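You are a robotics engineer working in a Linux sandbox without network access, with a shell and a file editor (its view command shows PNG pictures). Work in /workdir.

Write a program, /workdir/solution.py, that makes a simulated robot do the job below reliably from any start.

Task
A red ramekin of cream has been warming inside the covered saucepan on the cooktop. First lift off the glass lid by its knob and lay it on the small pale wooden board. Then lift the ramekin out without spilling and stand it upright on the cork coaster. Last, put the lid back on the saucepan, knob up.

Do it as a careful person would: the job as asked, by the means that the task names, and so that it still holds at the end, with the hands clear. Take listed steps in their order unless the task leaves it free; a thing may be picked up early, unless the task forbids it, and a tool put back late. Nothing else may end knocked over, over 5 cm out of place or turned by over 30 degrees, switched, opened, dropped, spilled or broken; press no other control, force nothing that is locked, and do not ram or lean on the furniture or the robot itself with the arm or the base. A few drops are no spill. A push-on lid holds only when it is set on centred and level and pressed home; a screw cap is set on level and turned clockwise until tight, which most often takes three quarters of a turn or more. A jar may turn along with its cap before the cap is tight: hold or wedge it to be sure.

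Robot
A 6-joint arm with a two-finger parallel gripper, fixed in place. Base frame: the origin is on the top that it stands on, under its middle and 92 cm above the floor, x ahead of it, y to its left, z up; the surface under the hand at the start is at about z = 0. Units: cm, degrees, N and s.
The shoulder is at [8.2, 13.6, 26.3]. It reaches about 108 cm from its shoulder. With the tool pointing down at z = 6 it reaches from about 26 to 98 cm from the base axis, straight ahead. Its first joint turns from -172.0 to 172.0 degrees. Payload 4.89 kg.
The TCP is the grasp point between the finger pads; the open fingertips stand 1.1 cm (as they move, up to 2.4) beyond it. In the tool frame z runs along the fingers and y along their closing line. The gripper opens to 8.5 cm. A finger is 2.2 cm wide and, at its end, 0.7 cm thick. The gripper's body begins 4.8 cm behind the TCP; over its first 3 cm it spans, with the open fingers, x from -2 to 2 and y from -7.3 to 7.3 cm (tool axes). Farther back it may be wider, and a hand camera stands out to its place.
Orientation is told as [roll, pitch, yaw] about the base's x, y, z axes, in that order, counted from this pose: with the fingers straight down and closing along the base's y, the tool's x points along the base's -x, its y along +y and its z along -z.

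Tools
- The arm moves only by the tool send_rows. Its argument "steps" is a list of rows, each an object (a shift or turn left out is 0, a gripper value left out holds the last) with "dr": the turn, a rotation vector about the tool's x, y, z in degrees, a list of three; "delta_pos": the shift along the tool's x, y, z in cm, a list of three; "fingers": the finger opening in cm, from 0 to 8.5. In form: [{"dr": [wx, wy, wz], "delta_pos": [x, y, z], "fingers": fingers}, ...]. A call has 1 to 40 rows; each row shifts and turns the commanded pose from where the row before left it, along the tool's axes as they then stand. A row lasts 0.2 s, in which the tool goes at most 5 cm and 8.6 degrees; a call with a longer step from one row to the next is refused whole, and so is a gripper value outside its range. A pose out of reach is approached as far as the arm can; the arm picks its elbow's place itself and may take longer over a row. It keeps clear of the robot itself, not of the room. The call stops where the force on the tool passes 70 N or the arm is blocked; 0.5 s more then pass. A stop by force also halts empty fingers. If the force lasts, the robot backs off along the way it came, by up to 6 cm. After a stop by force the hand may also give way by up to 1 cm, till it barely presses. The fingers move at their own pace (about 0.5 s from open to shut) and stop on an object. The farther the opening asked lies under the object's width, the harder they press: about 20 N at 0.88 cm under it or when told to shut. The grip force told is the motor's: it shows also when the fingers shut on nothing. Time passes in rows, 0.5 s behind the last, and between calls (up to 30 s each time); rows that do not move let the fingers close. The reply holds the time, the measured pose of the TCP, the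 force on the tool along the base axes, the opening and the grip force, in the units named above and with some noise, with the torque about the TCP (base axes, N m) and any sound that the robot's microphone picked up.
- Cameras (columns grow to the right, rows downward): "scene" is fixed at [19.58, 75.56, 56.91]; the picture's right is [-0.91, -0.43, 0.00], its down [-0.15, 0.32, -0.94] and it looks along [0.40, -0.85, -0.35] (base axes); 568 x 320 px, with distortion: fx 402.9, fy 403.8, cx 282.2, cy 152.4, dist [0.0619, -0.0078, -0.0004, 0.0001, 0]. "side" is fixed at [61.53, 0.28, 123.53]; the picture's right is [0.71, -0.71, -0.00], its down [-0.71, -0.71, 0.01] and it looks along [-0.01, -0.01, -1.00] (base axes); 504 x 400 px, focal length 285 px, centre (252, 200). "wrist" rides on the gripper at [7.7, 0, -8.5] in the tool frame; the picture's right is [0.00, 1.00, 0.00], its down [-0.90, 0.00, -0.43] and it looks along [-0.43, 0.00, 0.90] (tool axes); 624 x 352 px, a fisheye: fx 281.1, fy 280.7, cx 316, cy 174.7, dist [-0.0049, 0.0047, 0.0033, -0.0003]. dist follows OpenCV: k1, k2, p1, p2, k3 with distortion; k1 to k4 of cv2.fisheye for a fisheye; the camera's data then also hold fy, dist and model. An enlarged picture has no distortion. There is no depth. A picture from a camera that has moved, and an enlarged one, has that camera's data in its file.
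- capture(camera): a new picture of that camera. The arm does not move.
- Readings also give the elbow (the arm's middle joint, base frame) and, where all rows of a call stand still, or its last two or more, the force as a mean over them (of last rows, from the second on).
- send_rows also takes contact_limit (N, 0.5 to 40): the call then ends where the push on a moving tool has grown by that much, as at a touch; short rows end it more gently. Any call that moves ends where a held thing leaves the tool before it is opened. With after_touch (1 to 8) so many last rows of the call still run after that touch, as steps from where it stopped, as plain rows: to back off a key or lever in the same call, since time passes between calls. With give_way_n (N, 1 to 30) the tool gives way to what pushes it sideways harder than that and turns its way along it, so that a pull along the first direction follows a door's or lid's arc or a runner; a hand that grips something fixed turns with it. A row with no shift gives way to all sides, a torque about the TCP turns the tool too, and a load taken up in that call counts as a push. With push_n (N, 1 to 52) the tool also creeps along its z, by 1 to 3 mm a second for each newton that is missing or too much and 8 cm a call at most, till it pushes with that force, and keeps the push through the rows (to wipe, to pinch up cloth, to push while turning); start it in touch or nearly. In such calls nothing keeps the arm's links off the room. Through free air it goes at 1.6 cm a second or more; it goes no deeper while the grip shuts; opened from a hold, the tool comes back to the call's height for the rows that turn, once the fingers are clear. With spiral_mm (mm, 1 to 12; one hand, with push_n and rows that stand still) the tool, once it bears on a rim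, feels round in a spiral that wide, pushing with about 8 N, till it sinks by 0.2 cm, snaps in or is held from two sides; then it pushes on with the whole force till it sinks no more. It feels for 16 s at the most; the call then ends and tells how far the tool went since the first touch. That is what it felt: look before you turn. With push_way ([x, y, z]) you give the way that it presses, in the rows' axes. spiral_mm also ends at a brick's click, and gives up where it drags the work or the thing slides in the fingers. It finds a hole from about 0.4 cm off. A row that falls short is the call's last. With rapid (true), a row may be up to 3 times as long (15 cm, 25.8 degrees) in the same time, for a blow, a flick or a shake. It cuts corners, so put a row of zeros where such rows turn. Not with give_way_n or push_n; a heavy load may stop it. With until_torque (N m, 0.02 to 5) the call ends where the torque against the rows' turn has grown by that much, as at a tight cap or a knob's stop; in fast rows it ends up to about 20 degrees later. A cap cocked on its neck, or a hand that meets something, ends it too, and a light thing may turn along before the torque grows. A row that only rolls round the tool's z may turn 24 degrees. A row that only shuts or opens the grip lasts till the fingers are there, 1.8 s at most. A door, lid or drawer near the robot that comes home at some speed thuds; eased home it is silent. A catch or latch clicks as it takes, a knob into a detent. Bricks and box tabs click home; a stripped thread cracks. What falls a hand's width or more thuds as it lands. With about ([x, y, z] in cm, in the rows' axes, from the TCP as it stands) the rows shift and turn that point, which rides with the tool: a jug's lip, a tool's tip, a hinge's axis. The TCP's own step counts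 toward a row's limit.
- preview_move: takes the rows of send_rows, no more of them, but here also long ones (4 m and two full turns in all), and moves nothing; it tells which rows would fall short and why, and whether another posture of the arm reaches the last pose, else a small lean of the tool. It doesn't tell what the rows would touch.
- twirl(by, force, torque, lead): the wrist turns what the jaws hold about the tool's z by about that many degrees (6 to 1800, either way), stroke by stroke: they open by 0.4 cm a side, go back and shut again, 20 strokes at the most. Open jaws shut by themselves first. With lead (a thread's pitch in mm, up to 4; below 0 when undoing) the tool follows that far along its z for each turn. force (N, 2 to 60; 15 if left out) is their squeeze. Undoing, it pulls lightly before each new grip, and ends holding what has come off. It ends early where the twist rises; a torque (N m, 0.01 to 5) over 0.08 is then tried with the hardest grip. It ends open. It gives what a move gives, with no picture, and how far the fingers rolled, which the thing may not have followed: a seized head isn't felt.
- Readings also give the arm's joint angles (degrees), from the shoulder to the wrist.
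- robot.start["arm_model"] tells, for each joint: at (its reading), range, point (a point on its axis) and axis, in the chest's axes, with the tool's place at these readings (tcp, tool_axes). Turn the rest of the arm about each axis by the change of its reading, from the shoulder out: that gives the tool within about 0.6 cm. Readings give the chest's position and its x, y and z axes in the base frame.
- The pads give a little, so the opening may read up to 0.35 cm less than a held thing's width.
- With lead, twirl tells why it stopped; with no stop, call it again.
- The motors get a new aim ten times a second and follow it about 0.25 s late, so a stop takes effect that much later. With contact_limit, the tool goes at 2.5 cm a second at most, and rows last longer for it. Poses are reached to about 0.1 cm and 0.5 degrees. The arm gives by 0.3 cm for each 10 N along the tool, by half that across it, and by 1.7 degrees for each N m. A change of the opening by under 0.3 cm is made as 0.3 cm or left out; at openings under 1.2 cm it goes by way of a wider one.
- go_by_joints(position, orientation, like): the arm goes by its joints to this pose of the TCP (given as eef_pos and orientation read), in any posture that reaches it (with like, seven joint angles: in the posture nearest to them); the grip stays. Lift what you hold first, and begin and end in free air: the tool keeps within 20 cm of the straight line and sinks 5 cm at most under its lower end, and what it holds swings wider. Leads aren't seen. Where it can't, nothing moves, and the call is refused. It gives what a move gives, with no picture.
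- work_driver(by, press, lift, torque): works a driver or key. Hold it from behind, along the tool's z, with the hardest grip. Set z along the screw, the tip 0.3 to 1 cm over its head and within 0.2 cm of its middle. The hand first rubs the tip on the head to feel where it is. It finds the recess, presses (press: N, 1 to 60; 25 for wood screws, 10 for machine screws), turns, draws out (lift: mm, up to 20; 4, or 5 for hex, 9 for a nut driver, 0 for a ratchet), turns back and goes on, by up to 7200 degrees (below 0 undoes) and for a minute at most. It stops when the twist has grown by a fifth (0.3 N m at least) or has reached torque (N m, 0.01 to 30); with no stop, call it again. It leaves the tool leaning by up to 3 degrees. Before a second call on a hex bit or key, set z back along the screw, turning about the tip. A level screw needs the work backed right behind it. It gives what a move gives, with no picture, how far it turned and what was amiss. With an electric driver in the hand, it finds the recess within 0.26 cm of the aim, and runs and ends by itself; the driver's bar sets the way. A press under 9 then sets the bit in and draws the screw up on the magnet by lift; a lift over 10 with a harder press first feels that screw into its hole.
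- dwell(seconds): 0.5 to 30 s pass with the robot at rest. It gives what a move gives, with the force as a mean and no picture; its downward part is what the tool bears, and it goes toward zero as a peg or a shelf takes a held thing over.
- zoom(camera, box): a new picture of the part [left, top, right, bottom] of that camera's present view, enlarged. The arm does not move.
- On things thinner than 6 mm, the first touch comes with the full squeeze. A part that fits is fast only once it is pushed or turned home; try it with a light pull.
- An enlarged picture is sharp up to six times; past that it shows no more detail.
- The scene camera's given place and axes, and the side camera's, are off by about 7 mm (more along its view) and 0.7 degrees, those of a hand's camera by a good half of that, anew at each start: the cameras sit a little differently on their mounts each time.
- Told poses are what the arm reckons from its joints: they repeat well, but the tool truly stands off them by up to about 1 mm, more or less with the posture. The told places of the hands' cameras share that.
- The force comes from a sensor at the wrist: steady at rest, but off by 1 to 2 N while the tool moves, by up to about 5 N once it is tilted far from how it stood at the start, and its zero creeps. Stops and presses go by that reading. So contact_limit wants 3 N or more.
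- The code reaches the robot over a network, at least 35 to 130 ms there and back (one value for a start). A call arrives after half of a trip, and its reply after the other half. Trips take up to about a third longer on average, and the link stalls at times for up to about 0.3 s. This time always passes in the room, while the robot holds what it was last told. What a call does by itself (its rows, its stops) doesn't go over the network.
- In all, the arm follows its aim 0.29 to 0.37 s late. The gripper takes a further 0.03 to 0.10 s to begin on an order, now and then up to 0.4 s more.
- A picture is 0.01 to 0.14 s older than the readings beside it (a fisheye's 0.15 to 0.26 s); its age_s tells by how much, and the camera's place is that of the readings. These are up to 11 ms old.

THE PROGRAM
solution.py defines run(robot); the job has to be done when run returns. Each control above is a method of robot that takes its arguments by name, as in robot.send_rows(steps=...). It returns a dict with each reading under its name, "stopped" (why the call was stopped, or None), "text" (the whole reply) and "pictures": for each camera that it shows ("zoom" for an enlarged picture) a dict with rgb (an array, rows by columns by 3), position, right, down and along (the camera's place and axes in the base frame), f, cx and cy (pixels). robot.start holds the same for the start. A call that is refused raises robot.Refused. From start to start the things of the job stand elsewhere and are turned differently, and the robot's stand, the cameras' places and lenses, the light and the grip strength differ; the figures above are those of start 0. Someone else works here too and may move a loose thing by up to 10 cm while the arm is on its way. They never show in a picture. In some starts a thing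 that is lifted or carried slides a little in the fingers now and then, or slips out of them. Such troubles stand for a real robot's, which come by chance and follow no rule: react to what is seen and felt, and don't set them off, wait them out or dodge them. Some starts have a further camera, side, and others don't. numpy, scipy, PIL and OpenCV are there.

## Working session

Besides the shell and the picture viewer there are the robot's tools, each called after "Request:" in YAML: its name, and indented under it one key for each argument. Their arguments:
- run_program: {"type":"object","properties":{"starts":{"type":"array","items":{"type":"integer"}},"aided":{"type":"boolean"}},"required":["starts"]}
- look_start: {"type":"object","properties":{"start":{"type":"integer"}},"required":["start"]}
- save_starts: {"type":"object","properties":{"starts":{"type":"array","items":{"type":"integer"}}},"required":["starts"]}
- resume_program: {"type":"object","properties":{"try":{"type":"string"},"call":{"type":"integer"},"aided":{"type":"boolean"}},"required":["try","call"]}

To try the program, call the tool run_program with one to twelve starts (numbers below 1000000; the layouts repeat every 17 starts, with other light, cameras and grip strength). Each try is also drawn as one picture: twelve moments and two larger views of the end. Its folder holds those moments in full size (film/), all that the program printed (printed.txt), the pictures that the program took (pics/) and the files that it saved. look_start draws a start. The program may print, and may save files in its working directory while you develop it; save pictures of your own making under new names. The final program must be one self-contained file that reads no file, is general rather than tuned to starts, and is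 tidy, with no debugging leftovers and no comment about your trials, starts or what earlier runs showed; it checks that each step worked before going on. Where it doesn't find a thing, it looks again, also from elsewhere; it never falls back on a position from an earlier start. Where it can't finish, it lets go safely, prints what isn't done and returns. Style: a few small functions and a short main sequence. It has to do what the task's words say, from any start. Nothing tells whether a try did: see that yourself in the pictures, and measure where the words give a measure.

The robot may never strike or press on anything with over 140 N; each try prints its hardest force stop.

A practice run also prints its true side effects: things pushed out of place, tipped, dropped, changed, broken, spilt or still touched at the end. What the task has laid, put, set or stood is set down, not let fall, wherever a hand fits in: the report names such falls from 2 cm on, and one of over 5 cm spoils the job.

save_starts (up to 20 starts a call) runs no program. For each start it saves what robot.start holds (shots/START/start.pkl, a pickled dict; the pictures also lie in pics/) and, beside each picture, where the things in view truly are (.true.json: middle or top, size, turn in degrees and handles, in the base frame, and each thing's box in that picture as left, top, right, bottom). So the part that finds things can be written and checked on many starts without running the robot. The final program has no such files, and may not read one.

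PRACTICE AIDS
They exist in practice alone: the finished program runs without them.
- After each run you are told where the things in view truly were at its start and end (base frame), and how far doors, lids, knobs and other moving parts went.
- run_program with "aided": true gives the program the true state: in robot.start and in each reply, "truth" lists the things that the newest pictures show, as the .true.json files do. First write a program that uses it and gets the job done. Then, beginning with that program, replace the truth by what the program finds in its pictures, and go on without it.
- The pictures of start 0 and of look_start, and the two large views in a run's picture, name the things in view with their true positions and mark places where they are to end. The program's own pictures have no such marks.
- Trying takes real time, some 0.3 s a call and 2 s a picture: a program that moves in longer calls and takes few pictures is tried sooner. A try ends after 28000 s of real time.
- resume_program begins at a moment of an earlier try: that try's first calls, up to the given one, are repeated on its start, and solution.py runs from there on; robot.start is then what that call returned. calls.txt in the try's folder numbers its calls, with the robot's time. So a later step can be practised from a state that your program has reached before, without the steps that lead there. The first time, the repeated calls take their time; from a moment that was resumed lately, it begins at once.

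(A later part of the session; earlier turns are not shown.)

Request:
run_program:
  starts: [5105,5106,5107,5108,5109,5110,5111,5112,5113,5114,5115,5116]

```text
start 5105: the program ran to its end; ended at 286 s after 125 calls; force stops 0; side effects: none; picture: runs/044_start5105/film.png
truly, at the start (base frame, cm): saucepan lid middle [87.4, 24.3, 17.7], turned -45.0 degrees; wooden trivet middle [65.1, 2.1, 1.5], turned 46.0 degrees; ramekin middle [87.4, 24.3, 8.8], turned -45.0 degrees; cork coaster middle [41.7, -7.1, 0.4], turned -8.0 degrees; saucepan middle [93.3, 18.4, 11.1], turned -45.0 degrees; microwave door middle [67.3, -7.9, 13.7], turned to 0.0 degrees (shut 0.0, open 95.0); microwave time dial middle [50.2, -22.0, 14.0], turned to 0.0 degrees (shut 0.0, open 240.0); microwave stop button middle [52.6, -21.0, 6.0], slid to -0.0 (shut 0.0, open 0.3); microwave middle [74.9, -22.5, 13.0], turned -135.0 degrees; side plate middle [87.5, -28.8, 43.6], turned -69.0 degrees; right cooktop dial middle [70.2, 28.9, 5.5], turned to 0.0 degrees (shut 0.0, open 150.0); microwave start button middle [49.2, -24.4, 6.0], slid to -0.0 (shut 0.0, open 0.3)
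truly, at the end (base frame, cm): saucepan lid middle [87.4, 24.2, 17.7], turned -45.0 degrees; wooden trivet middle [65.1, 2.1, 1.5], turned 46.0 degrees; ramekin middle [41.7, -7.0, 2.9], turned -69.0 degrees; cork coaster middle [41.7, -7.1, 0.4], turned -8.0 degrees; saucepan middle [93.3, 18.4, 11.1], turned -45.0 degrees; microwave time dial middle [50.2, -22.0, 14.0], turned to 0.0 degrees (shut 0.0, open 240.0); microwave door middle [67.3, -7.9, 13.7], turned to 0.0 degrees (shut 0.0, open 95.0); microwave stop button middle [52.6, -21.0, 6.0], slid to -0.0 (shut 0.0, open 0.3); microwave start button middle [49.2, -24.4, 6.0], slid to -0.0 (shut 0.0, open 0.3); air fryer temperature dial middle [48.1, -41.9, 27.9], turned to 0.0 degrees (shut 0.0, open 180.0); microwave middle [74.9, -22.5, 13.0], turned -135.0 degrees; air fryer time dial middle [42.0, -48.0, 27.9], turned to 0.0 degrees (shut 0.0, open 180.0); air fryer middle [46.0, -45.9, 14.9], turned -135.0 degrees
truly, parts that move: microwave door turns from 0 (shut) to 95 (open) degrees: 0 at the start, 0 to 0 on the way, 0 at the end; microwave time dial turns from 0 (shut) to 240 (open) degrees: 0 at the start, 0 to 0 on the way, 0 at the end; microwave stop button slides from 0 (shut) to 3 (open) mm: -0 at the start, -0 to -0 on the way, -0 at the end; right cooktop dial turns from 0 (shut) to 150 (open) degrees: 0 at the start, 0 to 0 on the way, 0 at the end; microwave start button slides from 0 (shut) to 3 (open) mm: -0 at the start, -0 to -0 on the way, -0 at the end; air fryer temperature dial turns from 0 (shut) to 180 (open) degrees: 0 at the start, 0 to 0 on the way, 0 at the end; air fryer time dial turns from 0 (shut) to 180 (open) degrees: 0 at the start, 0 to 0 on the way, 0 at the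 end; air fryer basket slides from 0 (shut) to 190 (open) mm: 0 at the start, 0 to 0 on the way, 0 at the end
Done: lay the lid on the board.
Setback: the ramekin slid in the fingers.
Setback: the ramekin slid in the fingers.
Done: stand the ramekin on the coaster.
Done: put the lid back on the saucepan.

start 5106: the program ran to its end; ended at 226 s after 95 calls; force stops 0; side effects: none; picture: runs/044_start5106/film.png
truly, at the start (base frame, cm): saucepan lid middle [98.1, 13.7, 17.7], turned -45.0 degrees; wooden trivet middle [72.4, -3.5, 1.5], turned -122.0 degrees; ramekin middle [98.0, 13.7, 8.8], turned -45.0 degrees; cork coaster middle [33.4, -21.1, 0.4], turned 123.0 degrees; saucepan middle [103.9, 7.8, 11.1], turned -45.0 degrees
truly, at the end (base frame, cm): saucepan lid middle [98.0, 13.6, 17.8], turned -45.0 degrees; wooden trivet middle [72.4, -3.5, 1.5], turned -122.0 degrees; ramekin middle [33.2, -21.1, 2.9], turned -116.0 degrees; cork coaster middle [33.4, -21.1, 0.4], turned 123.0 degrees; saucepan middle [103.9, 7.8, 11.1], turned -45.0 degrees; microwave time dial middle [60.8, -32.6, 14.0], turned to 0.0 degrees (shut 0.0, open 240.0); microwave door middle [77.9, -18.5, 13.7], turned to 0.0 degrees (shut 0.0, open 95.0); microwave stop button middle [63.2, -31.6, 6.0], slid to -0.0 (shut 0.0, open 0.3); microwave start button middle [59.8, -35.0, 6.0], slid to -0.0 (shut 0.0, open 0.3)
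truly, parts that move: microwave time dial turns from 0 (shut) to 240 (open) degrees: 0 at the start, 0 to 0 on the way, 0 at the end; microwave door turns from 0 (shut) to 95 (open) degrees: 0 at the start, 0 to 0 on the way, 0 at the end; microwave stop button slides from 0 (shut) to 3 (open) mm: -0 at the start, -0 to -0 on the way, -0 at the end; microwave start button slides from 0 (shut) to 3 (open) mm: -0 at the start, -0 to -0 on the way, -0 at the end; air fryer temperature dial turns from 0 (shut) to 180 (open) degrees: 0 at the start, 0 to 0 on the way, 0 at the end; right cooktop dial turns from 0 (shut) to 150 (open) degrees: 0 at the start, 0 to 0 on the way, 0 at the end; left cooktop dial turns from 0 (shut) to 150 (open) degrees: 0 at the start, 0 to 0 on the way, 0 at the end; towel drawer slides from 0 (shut) to 410 (open) mm: 0 at the start, 0 to 0 on the way, 0 at the end
Done: lay the lid on the board.
Done: stand the ramekin on the coaster.
Done: put the lid back on the saucepan.

start 5107: the program ran to its end; ended at 224 s after 101 calls; force stops 0; side effects: none; picture: runs/044_start5107/film.png
truly, at the start (base frame, cm): saucepan lid middle [91.0, 20.8, 17.7], turned -45.0 degrees; wooden trivet middle [59.1, 8.8, 1.5], turned -137.0 degrees; ramekin middle [91.0, 20.8, 8.8], turned -45.0 degrees; cork coaster middle [41.2, -14.0, 0.4], turned 115.0 degrees; saucepan middle [96.9, 14.9, 11.1], turned -45.0 degrees; microwave time dial middle [53.7, -25.6, 14.0], turned to 0.0 degrees (shut 0.0, open 240.0); air fryer temperature dial middle [51.6, -45.5, 27.9], turned to 0.0 degrees (shut 0.0, open 180.0); microwave door middle [70.9, -11.4, 13.7], turned to 0.0 degrees (shut 0.0, open 95.0); microwave stop button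 middle [56.1, -24.5, 6.0], slid to -0.0 (shut 0.0, open 0.3); microwave middle [78.4, -26.1, 13.0], turned -135.0 degrees; microwave start button middle [52.7, -27.9, 6.0], slid to -0.0 (shut 0.0, open 0.3); air fryer time dial middle [45.5, -51.6, 27.9], turned to 0.0 degrees (shut 0.0, open 180.0); air fryer middle [49.5, -49.5, 14.9], turned -135.0 degrees; air fryer basket middle [44.8, -44.7, 6.7], slid to 0.0 (shut 0.0, open 19.0); plate cabinet door middle [73.8, -27.7, 77.4], turned to 0.0 degrees (shut 0.0, open 95.0)
truly, at the end (base frame, cm): saucepan lid middle [91.0, 20.7, 17.7], turned -45.0 degrees; wooden trivet middle [59.1, 8.8, 1.5], turned -137.0 degrees; ramekin middle [41.0, -14.2, 2.9], turned -80.0 degrees; cork coaster middle [41.2, -14.0, 0.4], turned 115.0 degrees; saucepan middle [96.9, 14.9, 11.1], turned -45.0 degrees; microwave time dial middle [53.7, -25.6, 14.0], turned to 0.0 degrees (shut 0.0, open 240.0); microwave door middle [70.9, -11.4, 13.7], turned to 0.0 degrees (shut 0.0, open 95.0); microwave stop button middle [56.1, -24.5, 6.0], slid to -0.0 (shut 0.0, open 0.3); microwave start button middle [52.7, -27.9, 6.0], slid to -0.0 (shut 0.0, open 0.3); air fryer temperature dial middle [51.6, -45.5, 27.9], turned to 0.0 degrees (shut 0.0, open 180.0); microwave middle [78.4, -26.1, 13.0], turned -135.0 degrees; air fryer time dial middle [45.5, -51.6, 27.9], turned to 0.0 degrees (shut 0.0, open 180.0)
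truly, parts that move: microwave time dial turns from 0 (shut) to 240 (open) degrees: 0 at the start, 0 to 0 on the way, 0 at the end; air fryer temperature dial turns from 0 (shut) to 180 (open) degrees: 0 at the start, 0 to 0 on the way, 0 at the end; microwave door turns from 0 (shut) to 95 (open) degrees: 0 at the start, 0 to 0 on the way, 0 at the end; microwave stop button slides from 0 (shut) to 3 (open) mm: -0 at the start, -0 to -0 on the way, -0 at the end; microwave start button slides from 0 (shut) to 3 (open) mm: -0 at the start, -0 to -0 on the way, -0 at the end; air fryer time dial turns from 0 (shut) to 180 (open) degrees: 0 at the start, 0 to 0 on the way, 0 at the end; air fryer basket slides from 0 (shut) to 190 (open) mm: 0 at the start, 0 to 0 on the way, 0 at the end; plate cabinet door turns from 0 (shut) to 95 (open) degrees: 0 at the start, 0 to 0 on the way, 0 at the end
Done: lay the lid on the board.
Done: stand the ramekin on the coaster.
Done: put the lid back on the saucepan.

start 5108: the program ran to its end; ended at 220 s after 95 calls; force stops 0; side effects: none; picture: runs/044_start5108/film.png
truly, at the start (base frame, cm): saucepan lid middle [91.0, 20.8, 17.7], turned -45.0 degrees; wooden trivet middle [64.6, 1.7, 1.5], turned 98.0 degrees; ramekin middle [91.0, 20.8, 8.8], turned -45.0 degrees; cork coaster middle [34.8, -14.3, 0.4], turned -13.0 degrees; saucepan middle [96.9, 14.9, 11.1], turned -45.0 degrees; microwave door middle [70.9, -11.4, 13.7], turned to 0.0 degrees (shut 0.0, open 95.0); microwave time dial middle [53.7, -25.6, 14.0], turned to 0.0 degrees (shut 0.0, open 240.0); right cooktop dial middle [73.7, 25.3, 5.5], turned to 0.0 degrees (shut 0.0, open 150.0)
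truly, at the end (base frame, cm): saucepan lid middle [90.9, 20.8, 17.7], turned -46.0 degrees; wooden trivet middle [64.6, 1.7, 1.5], turned 98.0 degrees; ramekin middle [34.6, -14.4, 2.9], turned -85.0 degrees; cork coaster middle [34.8, -14.3, 0.4], turned -13.0 degrees; saucepan middle [96.9, 14.9, 11.1], turned -45.0 degrees; microwave time dial middle [53.7, -25.6, 14.0], turned to 0.0 degrees (shut 0.0, open 240.0); microwave door middle [70.9, -11.4, 13.7], turned to 0.0 degrees (shut 0.0, open 95.0); microwave stop button middle [56.1, -24.5, 6.0], slid to -0.0 (shut 0.0, open 0.3); microwave start button middle [52.7, -27.9, 6.0], slid to -0.0 (shut 0.0, open 0.3); air fryer temperature dial middle [51.6, -45.5, 27.9], turned to 0.0 degrees (shut 0.0, open 180.0); microwave middle [78.4, -26.1, 13.0], turned -135.0 degrees; air fryer time dial middle [45.5, -51.6, 27.9], turned to 0.0 degrees (shut 0.0, open 180.0)
truly, parts that move: microwave door turns from 0 (shut) to 95 (open) degrees: 0 at the start, 0 to 0 on the way, 0 at the end; microwave time dial turns from 0 (shut) to 240 (open) degrees: 0 at the start, 0 to 0 on the way, 0 at the end; right cooktop dial turns from 0 (shut) to 150 (open) degrees: 0 at the start, 0 to 0 on the way, 0 at the end; microwave stop button slides from 0 (shut) to 3 (open) mm: -0 at the start, -0 to -0 on the way, -0 at the end; microwave start button slides from 0 (shut) to 3 (open) mm: -0 at the start, -0 to -0 on the way, -0 at the end; air fryer temperature dial turns from 0 (shut) to 180 (open) degrees: 0 at the start, 0 to 0 on the way, 0 at the end; air fryer time dial turns from 0 (shut) to 180 (open) degrees: 0 at the start, 0 to 0 on the way, 0 at the end; air fryer basket slides from 0 (shut) to 190 (open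) mm: 0 at the start, 0 to 0 on the way, 0 at the end
Done: lay the lid on the board.
Done: stand the ramekin on the coaster.
Done: put the lid back on the saucepan.

start 5109: the program ran to its end; ended at 221 s after 95 calls; force stops 0; side effects: none; picture: runs/044_start5109/film.png
truly, at the start (base frame, cm): saucepan lid middle [91.0, 20.8, 17.7], turned -45.0 degrees; wooden trivet middle [55.3, -2.4, 1.5], turned 96.0 degrees; ramekin middle [91.0, 20.8, 8.8], turned -45.0 degrees; cork coaster middle [43.0, -21.2, 0.4], turned 22.0 degrees; saucepan middle [96.9, 14.9, 11.1], turned -45.0 degrees; air fryer temperature dial middle [51.6, -45.5, 27.9], turned to 0.0 degrees (shut 0.0, open 180.0); cereal bowl middle [75.1, -44.1, 45.8], turned -124.0 degrees; microwave time dial middle [53.7, -25.6, 14.0], turned to 0.0 degrees (shut 0.0, open 240.0); air fryer time dial middle [45.5, -51.6, 27.9], turned to 0.0 degrees (shut 0.0, open 180.0); microwave door middle [70.9, -11.4, 13.7], turned to 0.0 degrees (shut 0.0, open 95.0); microwave middle [78.4, -26.1, 13.0], turned -135.0 degrees; side plate middle [91.1, -32.3, 43.6], turned -69.0 degrees; microwave stop button middle [56.1, -24.5, 6.0], slid to -0.0 (shut 0.0, open 0.3); microwave start button middle [52.7, -27.9, 6.0], slid to -0.0 (shut 0.0, open 0.3); plate cabinet door middle [73.8, -27.7, 77.4], turned to 0.0 degrees (shut 0.0, open 95.0); air fryer middle [49.5, -49.5, 14.9], turned -135.0 degrees
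truly, at the end (base frame, cm): saucepan lid middle [91.0, 20.9, 17.7], turned -45.0 degrees; wooden trivet middle [55.3, -2.4, 1.5], turned 96.0 degrees; ramekin middle [42.9, -21.0, 2.9], turned -88.0 degrees; cork coaster middle [43.0, -21.2, 0.4], turned 22.0 degrees; saucepan middle [96.9, 14.9, 11.1], turned -45.0 degrees; microwave time dial middle [53.7, -25.6, 14.0], turned to 0.0 degrees (shut 0.0, open 240.0); microwave door middle [70.9, -11.4, 13.7], turned to 0.0 degrees (shut 0.0, open 95.0); microwave stop button middle [56.1, -24.5, 6.0], slid to -0.0 (shut 0.0, open 0.3); microwave start button middle [52.7, -27.9, 6.0], slid to -0.0 (shut 0.0, open 0.3); air fryer temperature dial middle [51.6, -45.5, 27.9], turned to 0.0 degrees (shut 0.0, open 180.0); microwave middle [78.4, -26.1, 13.0], turned -135.0 degrees; air fryer time dial middle [45.5, -51.6, 27.9], turned to 0.0 degrees (shut 0.0, open 180.0)
truly, parts that move: air fryer temperature dial turns from 0 (shut) to 180 (open) degrees: 0 at the start, 0 to 0 on the way, 0 at the end; microwave time dial turns from 0 (shut) to 240 (open) degrees: 0 at the start, 0 to 0 on the way, 0 at the end; air fryer time dial turns from 0 (shut) to 180 (open) degrees: 0 at the start, 0 to 0 on the way, 0 at the end; microwave door turns from 0 (shut) to 95 (open) degrees: 0 at the start, 0 to 0 on the way, 0 at the end; microwave stop button slides from 0 (shut) to 3 (open) mm: -0 at the start, -0 to -0 on the way, -0 at the end; microwave start button slides from 0 (shut) to 3 (open) mm: -0 at the start, -0 to -0 on the way, -0 at the end; plate cabinet door turns from 0 (shut) to 95 (open) degrees: 0 at the start, 0 to 0 on the way, 0 at the end; air fryer basket slides from 0 (shut) to 190 (open)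 mm: 0 at the start, 0 to 0 on the way, 0 at the end
Done: lay the lid on the board.
Done: stand the ramekin on the coaster.
Done: put the lid back on the saucepan.

start 5110: the program ran to its end; ended at 225 s after 95 calls; force stops 0; side effects: none; picture: runs/044_start5110/film.png
truly, at the start (base frame, cm): saucepan lid middle [98.1, 13.7, 17.7], turned -45.0 degrees; wooden trivet middle [65.0, -4.1, 1.5], turned 149.0 degrees; ramekin middle [98.0, 13.7, 8.8], turned -45.0 degrees; cork coaster middle [47.2, -12.6, 0.4], turned -168.0 degrees; saucepan middle [103.9, 7.8, 11.1], turned -45.0 degrees; microwave door middle [77.9, -18.5, 13.7], turned to 0.0 degrees (shut 0.0, open 95.0)
truly, at the end (base frame, cm): saucepan lid middle [98.1, 13.6, 17.7], turned -45.0 degrees; wooden trivet middle [65.0, -4.2, 1.5], turned 149.0 degrees; ramekin middle [46.9, -12.6, 2.9], turned -105.0 degrees; cork coaster middle [47.2, -12.6, 0.4], turned -168.0 degrees; saucepan middle [103.9, 7.8, 11.1], turned -45.0 degrees; microwave time dial middle [60.8, -32.6, 14.0], turned to 0.0 degrees (shut 0.0, open 240.0); microwave door middle [77.9, -18.5, 13.7], turned to 0.0 degrees (shut 0.0, open 95.0); microwave stop button middle [63.2, -31.6, 6.0], slid to -0.0 (shut 0.0, open 0.3); microwave start button middle [59.8, -35.0, 6.0], slid to -0.0 (shut 0.0, open 0.3)
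truly, parts that move: microwave door turns from 0 (shut) to 95 (open) degrees: 0 at the start, 0 to 0 on the way, 0 at the end; microwave time dial turns from 0 (shut) to 240 (open) degrees: 0 at the start, 0 to 0 on the way, 0 at the end; microwave stop button slides from 0 (shut) to 3 (open) mm: -0 at the start, -0 to -0 on the way, -0 at the end; microwave start button slides from 0 (shut) to 3 (open) mm: -0 at the start, -0 to -0 on the way, -0 at the end; air fryer temperature dial turns from 0 (shut) to 180 (open) degrees: 0 at the start, 0 to 0 on the way, 0 at the end; right cooktop dial turns from 0 (shut) to 150 (open) degrees: 0 at the start, 0 to 0 on the way, 0 at the end; left cooktop dial turns from 0 (shut) to 150 (open) degrees: 0 at the start, 0 to 0 on the way, 0 at the end; towel drawer slides from 0 (shut) to 410 (open) mm: 0 at the start, 0 to 0 on the way, 0 at the end
Done: lay the lid on the board.
Done: stand the ramekin on the coaster.
Done: put the lid back on the saucepan.

start 5111: the program ran to its end; ended at 215 s after 95 calls; force stops 0; side effects: none; picture: runs/044_start5111/film.png
truly, at the start (base frame, cm): saucepan lid middle [91.0, 20.8, 17.7], turned -45.0 degrees; wooden trivet middle [57.6, 2.9, 1.5], turned -43.0 degrees; ramekin middle [91.0, 20.8, 8.8], turned -45.0 degrees; cork coaster middle [53.4, -13.3, 0.4], turned -130.0 degrees; saucepan middle [96.9, 14.9, 11.1], turned -45.0 degrees; microwave door middle [70.9, -11.4, 13.7], turned to 0.0 degrees (shut 0.0, open 95.0); microwave time dial middle [53.7, -25.6, 14.0], turned to 0.0 degrees (shut 0.0, open 240.0); microwave stop button middle [56.1, -24.5, 6.0], slid to -0.0 (shut 0.0, open 0.3); microwave middle [78.4, -26.1, 13.0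], turned -135.0 degrees; microwave start button middle [52.7, -27.9, 6.0], slid to -0.0 (shut 0.0, open 0.3); right cooktop dial middle [73.7, 25.3, 5.5], turned to 0.0 degrees (shut 0.0, open 150.0)
truly, at the end (base frame, cm): saucepan lid middle [90.9, 20.9, 17.7], turned -45.0 degrees; wooden trivet middle [57.6, 2.8, 1.5], turned -43.0 degrees; ramekin middle [53.1, -13.3, 2.9], turned -84.0 degrees; cork coaster middle [53.4, -13.3, 0.4], turned -130.0 degrees; saucepan middle [96.9, 14.9, 11.1], turned -45.0 degrees; microwave time dial middle [53.7, -25.6, 14.0], turned to 0.0 degrees (shut 0.0, open 240.0); microwave door middle [70.9, -11.4, 13.7], turned to 0.0 degrees (shut 0.0, open 95.0); microwave stop button middle [56.1, -24.5, 6.0], slid to -0.0 (shut 0.0, open 0.3); microwave start button middle [52.7, -27.9, 6.0], slid to -0.0 (shut 0.0, open 0.3); air fryer temperature dial middle [51.6, -45.5, 27.9], turned to 0.0 degrees (shut 0.0, open 180.0); microwave middle [78.4, -26.1, 13.0], turned -135.0 degrees; air fryer time dial middle [45.5, -51.6, 27.9], turned to 0.0 degrees (shut 0.0, open 180.0)
truly, parts that move: microwave door turns from 0 (shut) to 95 (open) degrees: 0 at the start, 0 to 0 on the way, 0 at the end; microwave time dial turns from 0 (shut) to 240 (open) degrees: 0 at the start, 0 to 0 on the way, 0 at the end; microwave stop button slides from 0 (shut) to 3 (open) mm: -0 at the start, -0 to -0 on the way, -0 at the end; microwave start button slides from 0 (shut) to 3 (open) mm: -0 at the start, -0 to -0 on the way, -0 at the end; right cooktop dial turns from 0 (shut) to 150 (open) degrees: 0 at the start, 0 to 0 on the way, 0 at the end; air fryer temperature dial turns from 0 (shut) to 180 (open) degrees: 0 at the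 start, 0 to 0 on the way, 0 at the end; air fryer time dial turns from 0 (shut) to 180 (open) degrees: 0 at the start, 0 to 0 on the way, 0 at the end; air fryer basket slides from 0 (shut) to 190 (open) mm: 0 at the start, 0 to 0 on the way, 0 at the end
Done: lay the lid on the board.
Done: stand the ramekin on the coaster.
Done: put the lid back on the saucepan.

start 5112: the program ran to its end; ended at 221 s after 95 calls; force stops 0; side effects: none; picture: runs/044_start5112/film.png
truly, at the start (base frame, cm): saucepan lid middle [91.0, 20.8, 17.7], turned -45.0 degrees; wooden trivet middle [62.2, 2.4, 1.5], turned 102.0 degrees; ramekin middle [91.0, 20.8, 8.8], turned -45.0 degrees; cork coaster middle [45.2, -5.6, 0.4], turned 27.0 degrees; saucepan middle [96.9, 14.9, 11.1], turned -45.0 degrees; right cooktop dial middle [73.7, 25.3, 5.5], turned to 0.0 degrees (shut 0.0, open 150.0)
truly, at the end (base frame, cm): saucepan lid middle [90.9, 20.7, 17.7], turned -48.0 degrees; wooden trivet middle [62.2, 2.4, 1.5], turned 102.0 degrees; ramekin middle [45.3, -6.0, 2.9], turned -62.0 degrees; cork coaster middle [45.2, -5.6, 0.4], turned 27.0 degrees; saucepan middle [96.9, 14.9, 11.1], turned -45.0 degrees; microwave time dial middle [53.7, -25.6, 14.0], turned to 0.0 degrees (shut 0.0, open 240.0); microwave door middle [70.9, -11.4, 13.7], turned to 0.0 degrees (shut 0.0, open 95.0); microwave stop button middle [56.1, -24.5, 6.0], slid to -0.0 (shut 0.0, open 0.3); microwave start button middle [52.7, -27.9, 6.0], slid to -0.0 (shut 0.0, open 0.3); air fryer temperature dial middle [51.6, -45.5, 27.9], turned to 0.0 degrees (shut 0.0, open 180.0); microwave middle [78.4, -26.1, 13.0], turned -135.0 degrees; air fryer time dial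 middle [45.5, -51.6, 27.9], turned to 0.0 degrees (shut 0.0, open 180.0)
truly, parts that move: right cooktop dial turns from 0 (shut) to 150 (open) degrees: 0 at the start, 0 to 0 on the way, 0 at the end; microwave time dial turns from 0 (shut) to 240 (open) degrees: 0 at the start, 0 to 0 on the way, 0 at the end; microwave door turns from 0 (shut) to 95 (open) degrees: 0 at the start, 0 to 0 on the way, 0 at the end; microwave stop button slides from 0 (shut) to 3 (open) mm: -0 at the start, -0 to -0 on the way, -0 at the end; microwave start button slides from 0 (shut) to 3 (open) mm: -0 at the start, -0 to -0 on the way, -0 at the end; air fryer temperature dial turns from 0 (shut) to 180 (open) degrees: 0 at the start, 0 to 0 on the way, 0 at the end; air fryer time dial turns from 0 (shut) to 180 (open) degrees: 0 at the start, 0 to 0 on the way, 0 at the end; left cooktop dial turns from 0 (shut) to 150 (open) degrees: 0 at the start, 0 to 0 on the way, 0 at the end
Done: lay the lid on the board.
Done: stand the ramekin on the coaster.
Done: put the lid back on the saucepan.

start 5113: the program ran to its end; ended at 231 s after 101 calls; force stops 0; side effects: none; picture: runs/044_start5113/film.png
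truly, at the start (base frame, cm): saucepan lid middle [91.0, 20.8, 17.7], turned -45.0 degrees; wooden trivet middle [58.5, 2.1, 1.5], turned 28.0 degrees; ramekin middle [91.0, 20.8, 8.8], turned -45.0 degrees; cork coaster middle [50.1, -19.7, 0.4], turned 12.0 degrees; saucepan middle [96.9, 14.9, 11.1], turned -45.0 degrees; microwave door middle [70.9, -11.4, 13.7], turned to 0.0 degrees (shut 0.0, open 95.0); microwave time dial middle [53.7, -25.6, 14.0], turned to 0.0 degrees (shut 0.0, open 240.0); microwave stop button middle [56.1, -24.5, 6.0], slid to -0.0 (shut 0.0, open 0.3); microwave middle [78.4, -26.1, 13.0], turned -135.0 degrees; microwave start button middle [52.7, -27.9, 6.0], slid to -0.0 (shut 0.0, open 0.3)
truly, at the end (base frame, cm): saucepan lid middle [91.0, 20.7, 17.7], turned -45.0 degrees; wooden trivet middle [58.5, 2.1, 1.5], turned 28.0 degrees; ramekin middle [49.8, -20.0, 2.9], turned -98.0 degrees; cork coaster middle [50.1, -19.7, 0.4], turned 12.0 degrees; saucepan middle [96.9, 14.9, 11.1], turned -45.0 degrees; microwave time dial middle [53.7, -25.6, 14.0], turned to 0.0 degrees (shut 0.0, open 240.0); microwave door middle [70.9, -11.4, 13.7], turned to 0.0 degrees (shut 0.0, open 95.0); microwave stop button middle [56.1, -24.5, 6.0], slid to -0.0 (shut 0.0, open 0.3); microwave start button middle [52.7, -27.9, 6.0], slid to -0.0 (shut 0.0, open 0.3); air fryer temperature dial middle [51.6, -45.5, 27.9], turned to 0.0 degrees (shut 0.0, open 180.0); microwave middle [78.4, -26.1, 13.0], turned -135.0 degrees; air fryer time dial middle [45.5, -51.6, 27.9], turned to 0.0 degrees (shut 0.0, open 180.0)
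truly, parts that move: microwave door turns from 0 (shut) to 95 (open) degrees: 0 at the start, 0 to 0 on the way, 0 at the end; microwave time dial turns from 0 (shut) to 240 (open) degrees: 0 at the start, 0 to 0 on the way, 0 at the end; microwave stop button slides from 0 (shut) to 3 (open) mm: -0 at the start, -0 to -0 on the way, -0 at the end; microwave start button slides from 0 (shut) to 3 (open) mm: -0 at the start, -0 to -0 on the way, -0 at the end; air fryer time dial turns from 0 (shut) to 180 (open) degrees: 0 at the start, 0 to 0 on the way, 0 at the end; air fryer temperature dial turns from 0 (shut) to 180 (open) degrees: 0 at the start, 0 to 0 on the way, 0 at the end; air fryer basket slides from 0 (shut) to 190 (open) mm: 0 at the start, 0 to 0 on the way, 0 at the end; right cooktop dial turns from 0 (shut) to 150 (open) degrees: 0 at the start, 0 to 0 on the way, 0 at the end
Done: lay the lid on the board.
Done: stand the ramekin on the coaster.
Done: put the lid back on the saucepan.

start 5114: the program ran to its end; ended at 225 s after 101 calls; force stops 0; side effects: none; picture: runs/044_start5114/film.png
truly, at the start (base frame, cm): saucepan lid middle [91.0, 20.8, 17.7], turned -45.0 degrees; wooden trivet middle [60.5, 0.7, 1.5], turned 125.0 degrees; ramekin middle [91.0, 20.8, 8.8], turned -45.0 degrees; cork coaster middle [52.1, -17.7, 0.4], turned -60.0 degrees; saucepan middle [96.9, 14.9, 11.1], turned -45.0 degrees; microwave time dial middle [53.7, -25.6, 14.0], turned to 0.0 degrees (shut 0.0, open 240.0); microwave door middle [70.9, -11.4, 13.7], turned to 0.0 degrees (shut 0.0, open 95.0); microwave stop button middle [56.1, -24.5, 6.0], slid to -0.0 (shut 0.0, open 0.3); microwave start button middle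 [52.7, -27.9, 6.0], slid to -0.0 (shut 0.0, open 0.3); air fryer temperature dial middle [51.6, -45.5, 27.9], turned to 0.0 degrees (shut 0.0, open 180.0); air fryer time dial middle [45.5, -51.6, 27.9], turned to 0.0 degrees (shut 0.0, open 180.0); microwave middle [78.4, -26.1, 13.0], turned -135.0 degrees
truly, at the end (base frame, cm): saucepan lid middle [91.0, 20.7, 17.7], turned -45.0 degrees; wooden trivet middle [60.5, 0.7, 1.5], turned 125.0 degrees; ramekin middle [51.7, -17.8, 2.9], turned -99.0 degrees; cork coaster middle [52.0, -17.7, 0.4], turned -60.0 degrees; saucepan middle [96.9, 14.9, 11.1], turned -45.0 degrees; microwave time dial middle [53.7, -25.6, 14.0], turned to 0.0 degrees (shut 0.0, open 240.0); microwave door middle [70.9, -11.4, 13.7], turned to 0.0 degrees (shut 0.0, open 95.0); microwave stop button middle [56.1, -24.5, 6.0], slid to -0.0 (shut 0.0, open 0.3); microwave start button middle [52.7, -27.9, 6.0], slid to -0.0 (shut 0.0, open 0.3); air fryer temperature dial middle [51.6, -45.5, 27.9], turned to 0.0 degrees (shut 0.0, open 180.0); microwave middle [78.4, -26.1, 13.0], turned -135.0 degrees; air fryer time dial middle [45.5, -51.6, 27.9], turned to 0.0 degrees (shut 0.0, open 180.0)
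truly, parts that move: microwave time dial turns from 0 (shut) to 240 (open) degrees: 0 at the start, 0 to 0 on the way, 0 at the end; microwave door turns from 0 (shut) to 95 (open) degrees: 0 at the start, 0 to 0 on the way, 0 at the end; microwave stop button slides from 0 (shut) to 3 (open) mm: -0 at the start, -0 to -0 on the way, -0 at the end; microwave start button slides from 0 (shut) to 3 (open) mm: -0 at the start, -0 to -0 on the way, -0 at the end; air fryer temperature dial turns from 0 (shut) to 180 (open) degrees: 0 at the start, 0 to 0 on the way, 0 at the end; air fryer time dial turns from 0 (shut) to 180 (open) degrees: 0 at the start, 0 to 0 on the way, 0 at the end; air fryer basket slides from 0 (shut) to 190 (open) mm: 0 at the start, 0 to 0 on the way, 0 at the end; right cooktop dial turns from 0 (shut) to 150 (open) degrees: 0 at the start, 0 to 0 on the way, 0 at the end
Done: lay the lid on the board.
Done: stand the ramekin on the coaster.
Done: put the lid back on the saucepan.

start 5115: the program ran to its end; ended at 221 s after 95 calls; force stops 0; side effects: none; picture: runs/044_start5115/film.png
truly, at the start (base frame, cm): saucepan lid middle [91.0, 27.8, 17.7], turned -45.0 degrees; wooden trivet middle [57.3, 13.9, 1.5], turned -15.0 degrees; ramekin middle [91.0, 27.8, 8.8], turned -45.0 degrees; cork coaster middle [41.8, -22.0, 0.4], turned -134.0 degrees; saucepan middle [96.9, 21.9, 11.1], turned -45.0 degrees
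truly, at the end (base frame, cm): saucepan lid middle [91.0, 27.8, 17.7], turned -44.0 degrees; wooden trivet middle [57.3, 13.9, 1.5], turned -15.0 degrees; ramekin middle [41.4, -22.3, 2.9], turned -125.0 degrees; cork coaster middle [41.8, -22.0, 0.4], turned -134.0 degrees; saucepan middle [96.9, 21.9, 11.1], turned -45.0 degrees; microwave time dial middle [53.7, -18.5, 14.0], turned to 0.0 degrees (shut 0.0, open 240.0); microwave stop button middle [56.1, -17.5, 6.0], slid to -0.0 (shut 0.0, open 0.3); microwave door middle [70.9, -4.3, 13.7], turned to 0.0 degrees (shut 0.0, open 95.0); air fryer temperature dial middle [51.6, -38.4, 27.9], turned to 0.0 degrees (shut 0.0, open 180.0); microwave start button middle [52.7, -20.9, 6.0], slid to -0.0 (shut 0.0, open 0.3); air fryer time dial middle [45.5, -44.5, 27.9], turned to 0.0 degrees (shut 0.0, open 180.0); microwave middle [78.4, -19.0, 13.0], turned -135.0 degrees; air fryer middle [49.5, -42.4, 14.9], turned -135.0 degrees; air fryer basket middle [44.8, -37.7, 6.7], slid to 0.0 (shut 0.0, open 19.0)
truly, parts that move: microwave time dial turns from 0 (shut) to 240 (open) degrees: 0 at the start, 0 to 0 on the way, 0 at the end; microwave stop button slides from 0 (shut) to 3 (open) mm: -0 at the start, -0 to -0 on the way, -0 at the end; air fryer temperature dial turns from 0 (shut) to 180 (open) degrees: 0 at the start, 0 to 0 on the way, 0 at the end; microwave door turns from 0 (shut) to 95 (open) degrees: 0 at the start, 0 to 0 on the way, 0 at the end; microwave start button slides from 0 (shut) to 3 (open) mm: -0 at the start, -0 to -0 on the way, -0 at the end; air fryer time dial turns from 0 (shut) to 180 (open) degrees: 0 at the start, 0 to 0 on the way, 0 at the end; air fryer basket slides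 from 0 (shut) to 190 (open) mm: 0 at the start, 0 to 0 on the way, 0 at the end; right cooktop dial turns from 0 (shut) to 150 (open) degrees: 0 at the start, 0 to 0 on the way, 0 at the end
Done: lay the lid on the board.
Done: stand the ramekin on the coaster.
Done: put the lid back on the saucepan.

start 5116: the program ran to its end; ended at 218 s after 95 calls; force stops 0; side effects: none; picture: runs/044_start5116/film.png
truly, at the start (base frame, cm): saucepan lid middle [91.0, 20.7, 17.7], turned -45.0 degrees; wooden trivet middle [59.0, 8.8, 1.5], turned -133.0 degrees; ramekin middle [91.0, 20.7, 8.8], turned -45.0 degrees; cork coaster middle [51.9, -14.0, 0.4], turned 40.0 degrees; saucepan middle [96.9, 14.8, 11.1], turned -45.0 degrees; right cooktop dial middle [73.7, 25.3, 5.5], turned to 0.0 degrees (shut 0.0, open 150.0)
truly, at the end (base frame, cm): saucepan lid middle [90.9, 20.7, 17.8], turned -46.0 degrees; wooden trivet middle [59.0, 8.8, 1.5], turned -133.0 degrees; ramekin middle [51.6, -14.1, 2.9], turned -79.0 degrees; cork coaster middle [51.9, -14.0, 0.4], turned 40.0 degrees; saucepan middle [96.9, 14.8, 11.1], turned -45.0 degrees; microwave time dial middle [53.7, -25.6, 14.0], turned to 0.0 degrees (shut 0.0, open 240.0); microwave door middle [70.9, -11.4, 13.7], turned to 0.0 degrees (shut 0.0, open 95.0); microwave stop button middle [56.1, -24.6, 6.0], slid to -0.0 (shut 0.0, open 0.3); microwave start button middle [52.7, -28.0, 6.0], slid to -0.0 (shut 0.0, open 0.3); air fryer temperature dial middle [51.6, -45.5, 27.9], turned to 0.0 degrees (shut 0.0, open 180.0); microwave middle [78.4, -26.1, 13.0], turned -135.0 degrees; air fryer time dial middle [45.5, -51.6, 27.9], turned to 0.0 degrees (shut 0.0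, open 180.0)
truly, parts that move: right cooktop dial turns from 0 (shut) to 150 (open) degrees: 0 at the start, 0 to 0 on the way, 0 at the end; microwave time dial turns from 0 (shut) to 240 (open) degrees: 0 at the start, 0 to 0 on the way, 0 at the end; microwave door turns from 0 (shut) to 95 (open) degrees: 0 at the start, 0 to 0 on the way, 0 at the end; microwave stop button slides from 0 (shut) to 3 (open) mm: -0 at the start, -0 to -0 on the way, -0 at the end; microwave start button slides from 0 (shut) to 3 (open) mm: -0 at the start, -0 to -0 on the way, -0 at the end; air fryer temperature dial turns from 0 (shut) to 180 (open) degrees: 0 at the start, 0 to 0 on the way, 0 at the end; air fryer time dial turns from 0 (shut) to 180 (open) degrees: 0 at the start, 0 to 0 on the way, 0 at the end; air fryer basket slides from 0 (shut) to 190 (open) mm: 0 at the start, 0 to 0 on the way, 0 at the end
Done: lay the lid on the board.
Done: stand the ramekin on the coaster.
Done: put the lid back on the saucepan.
```

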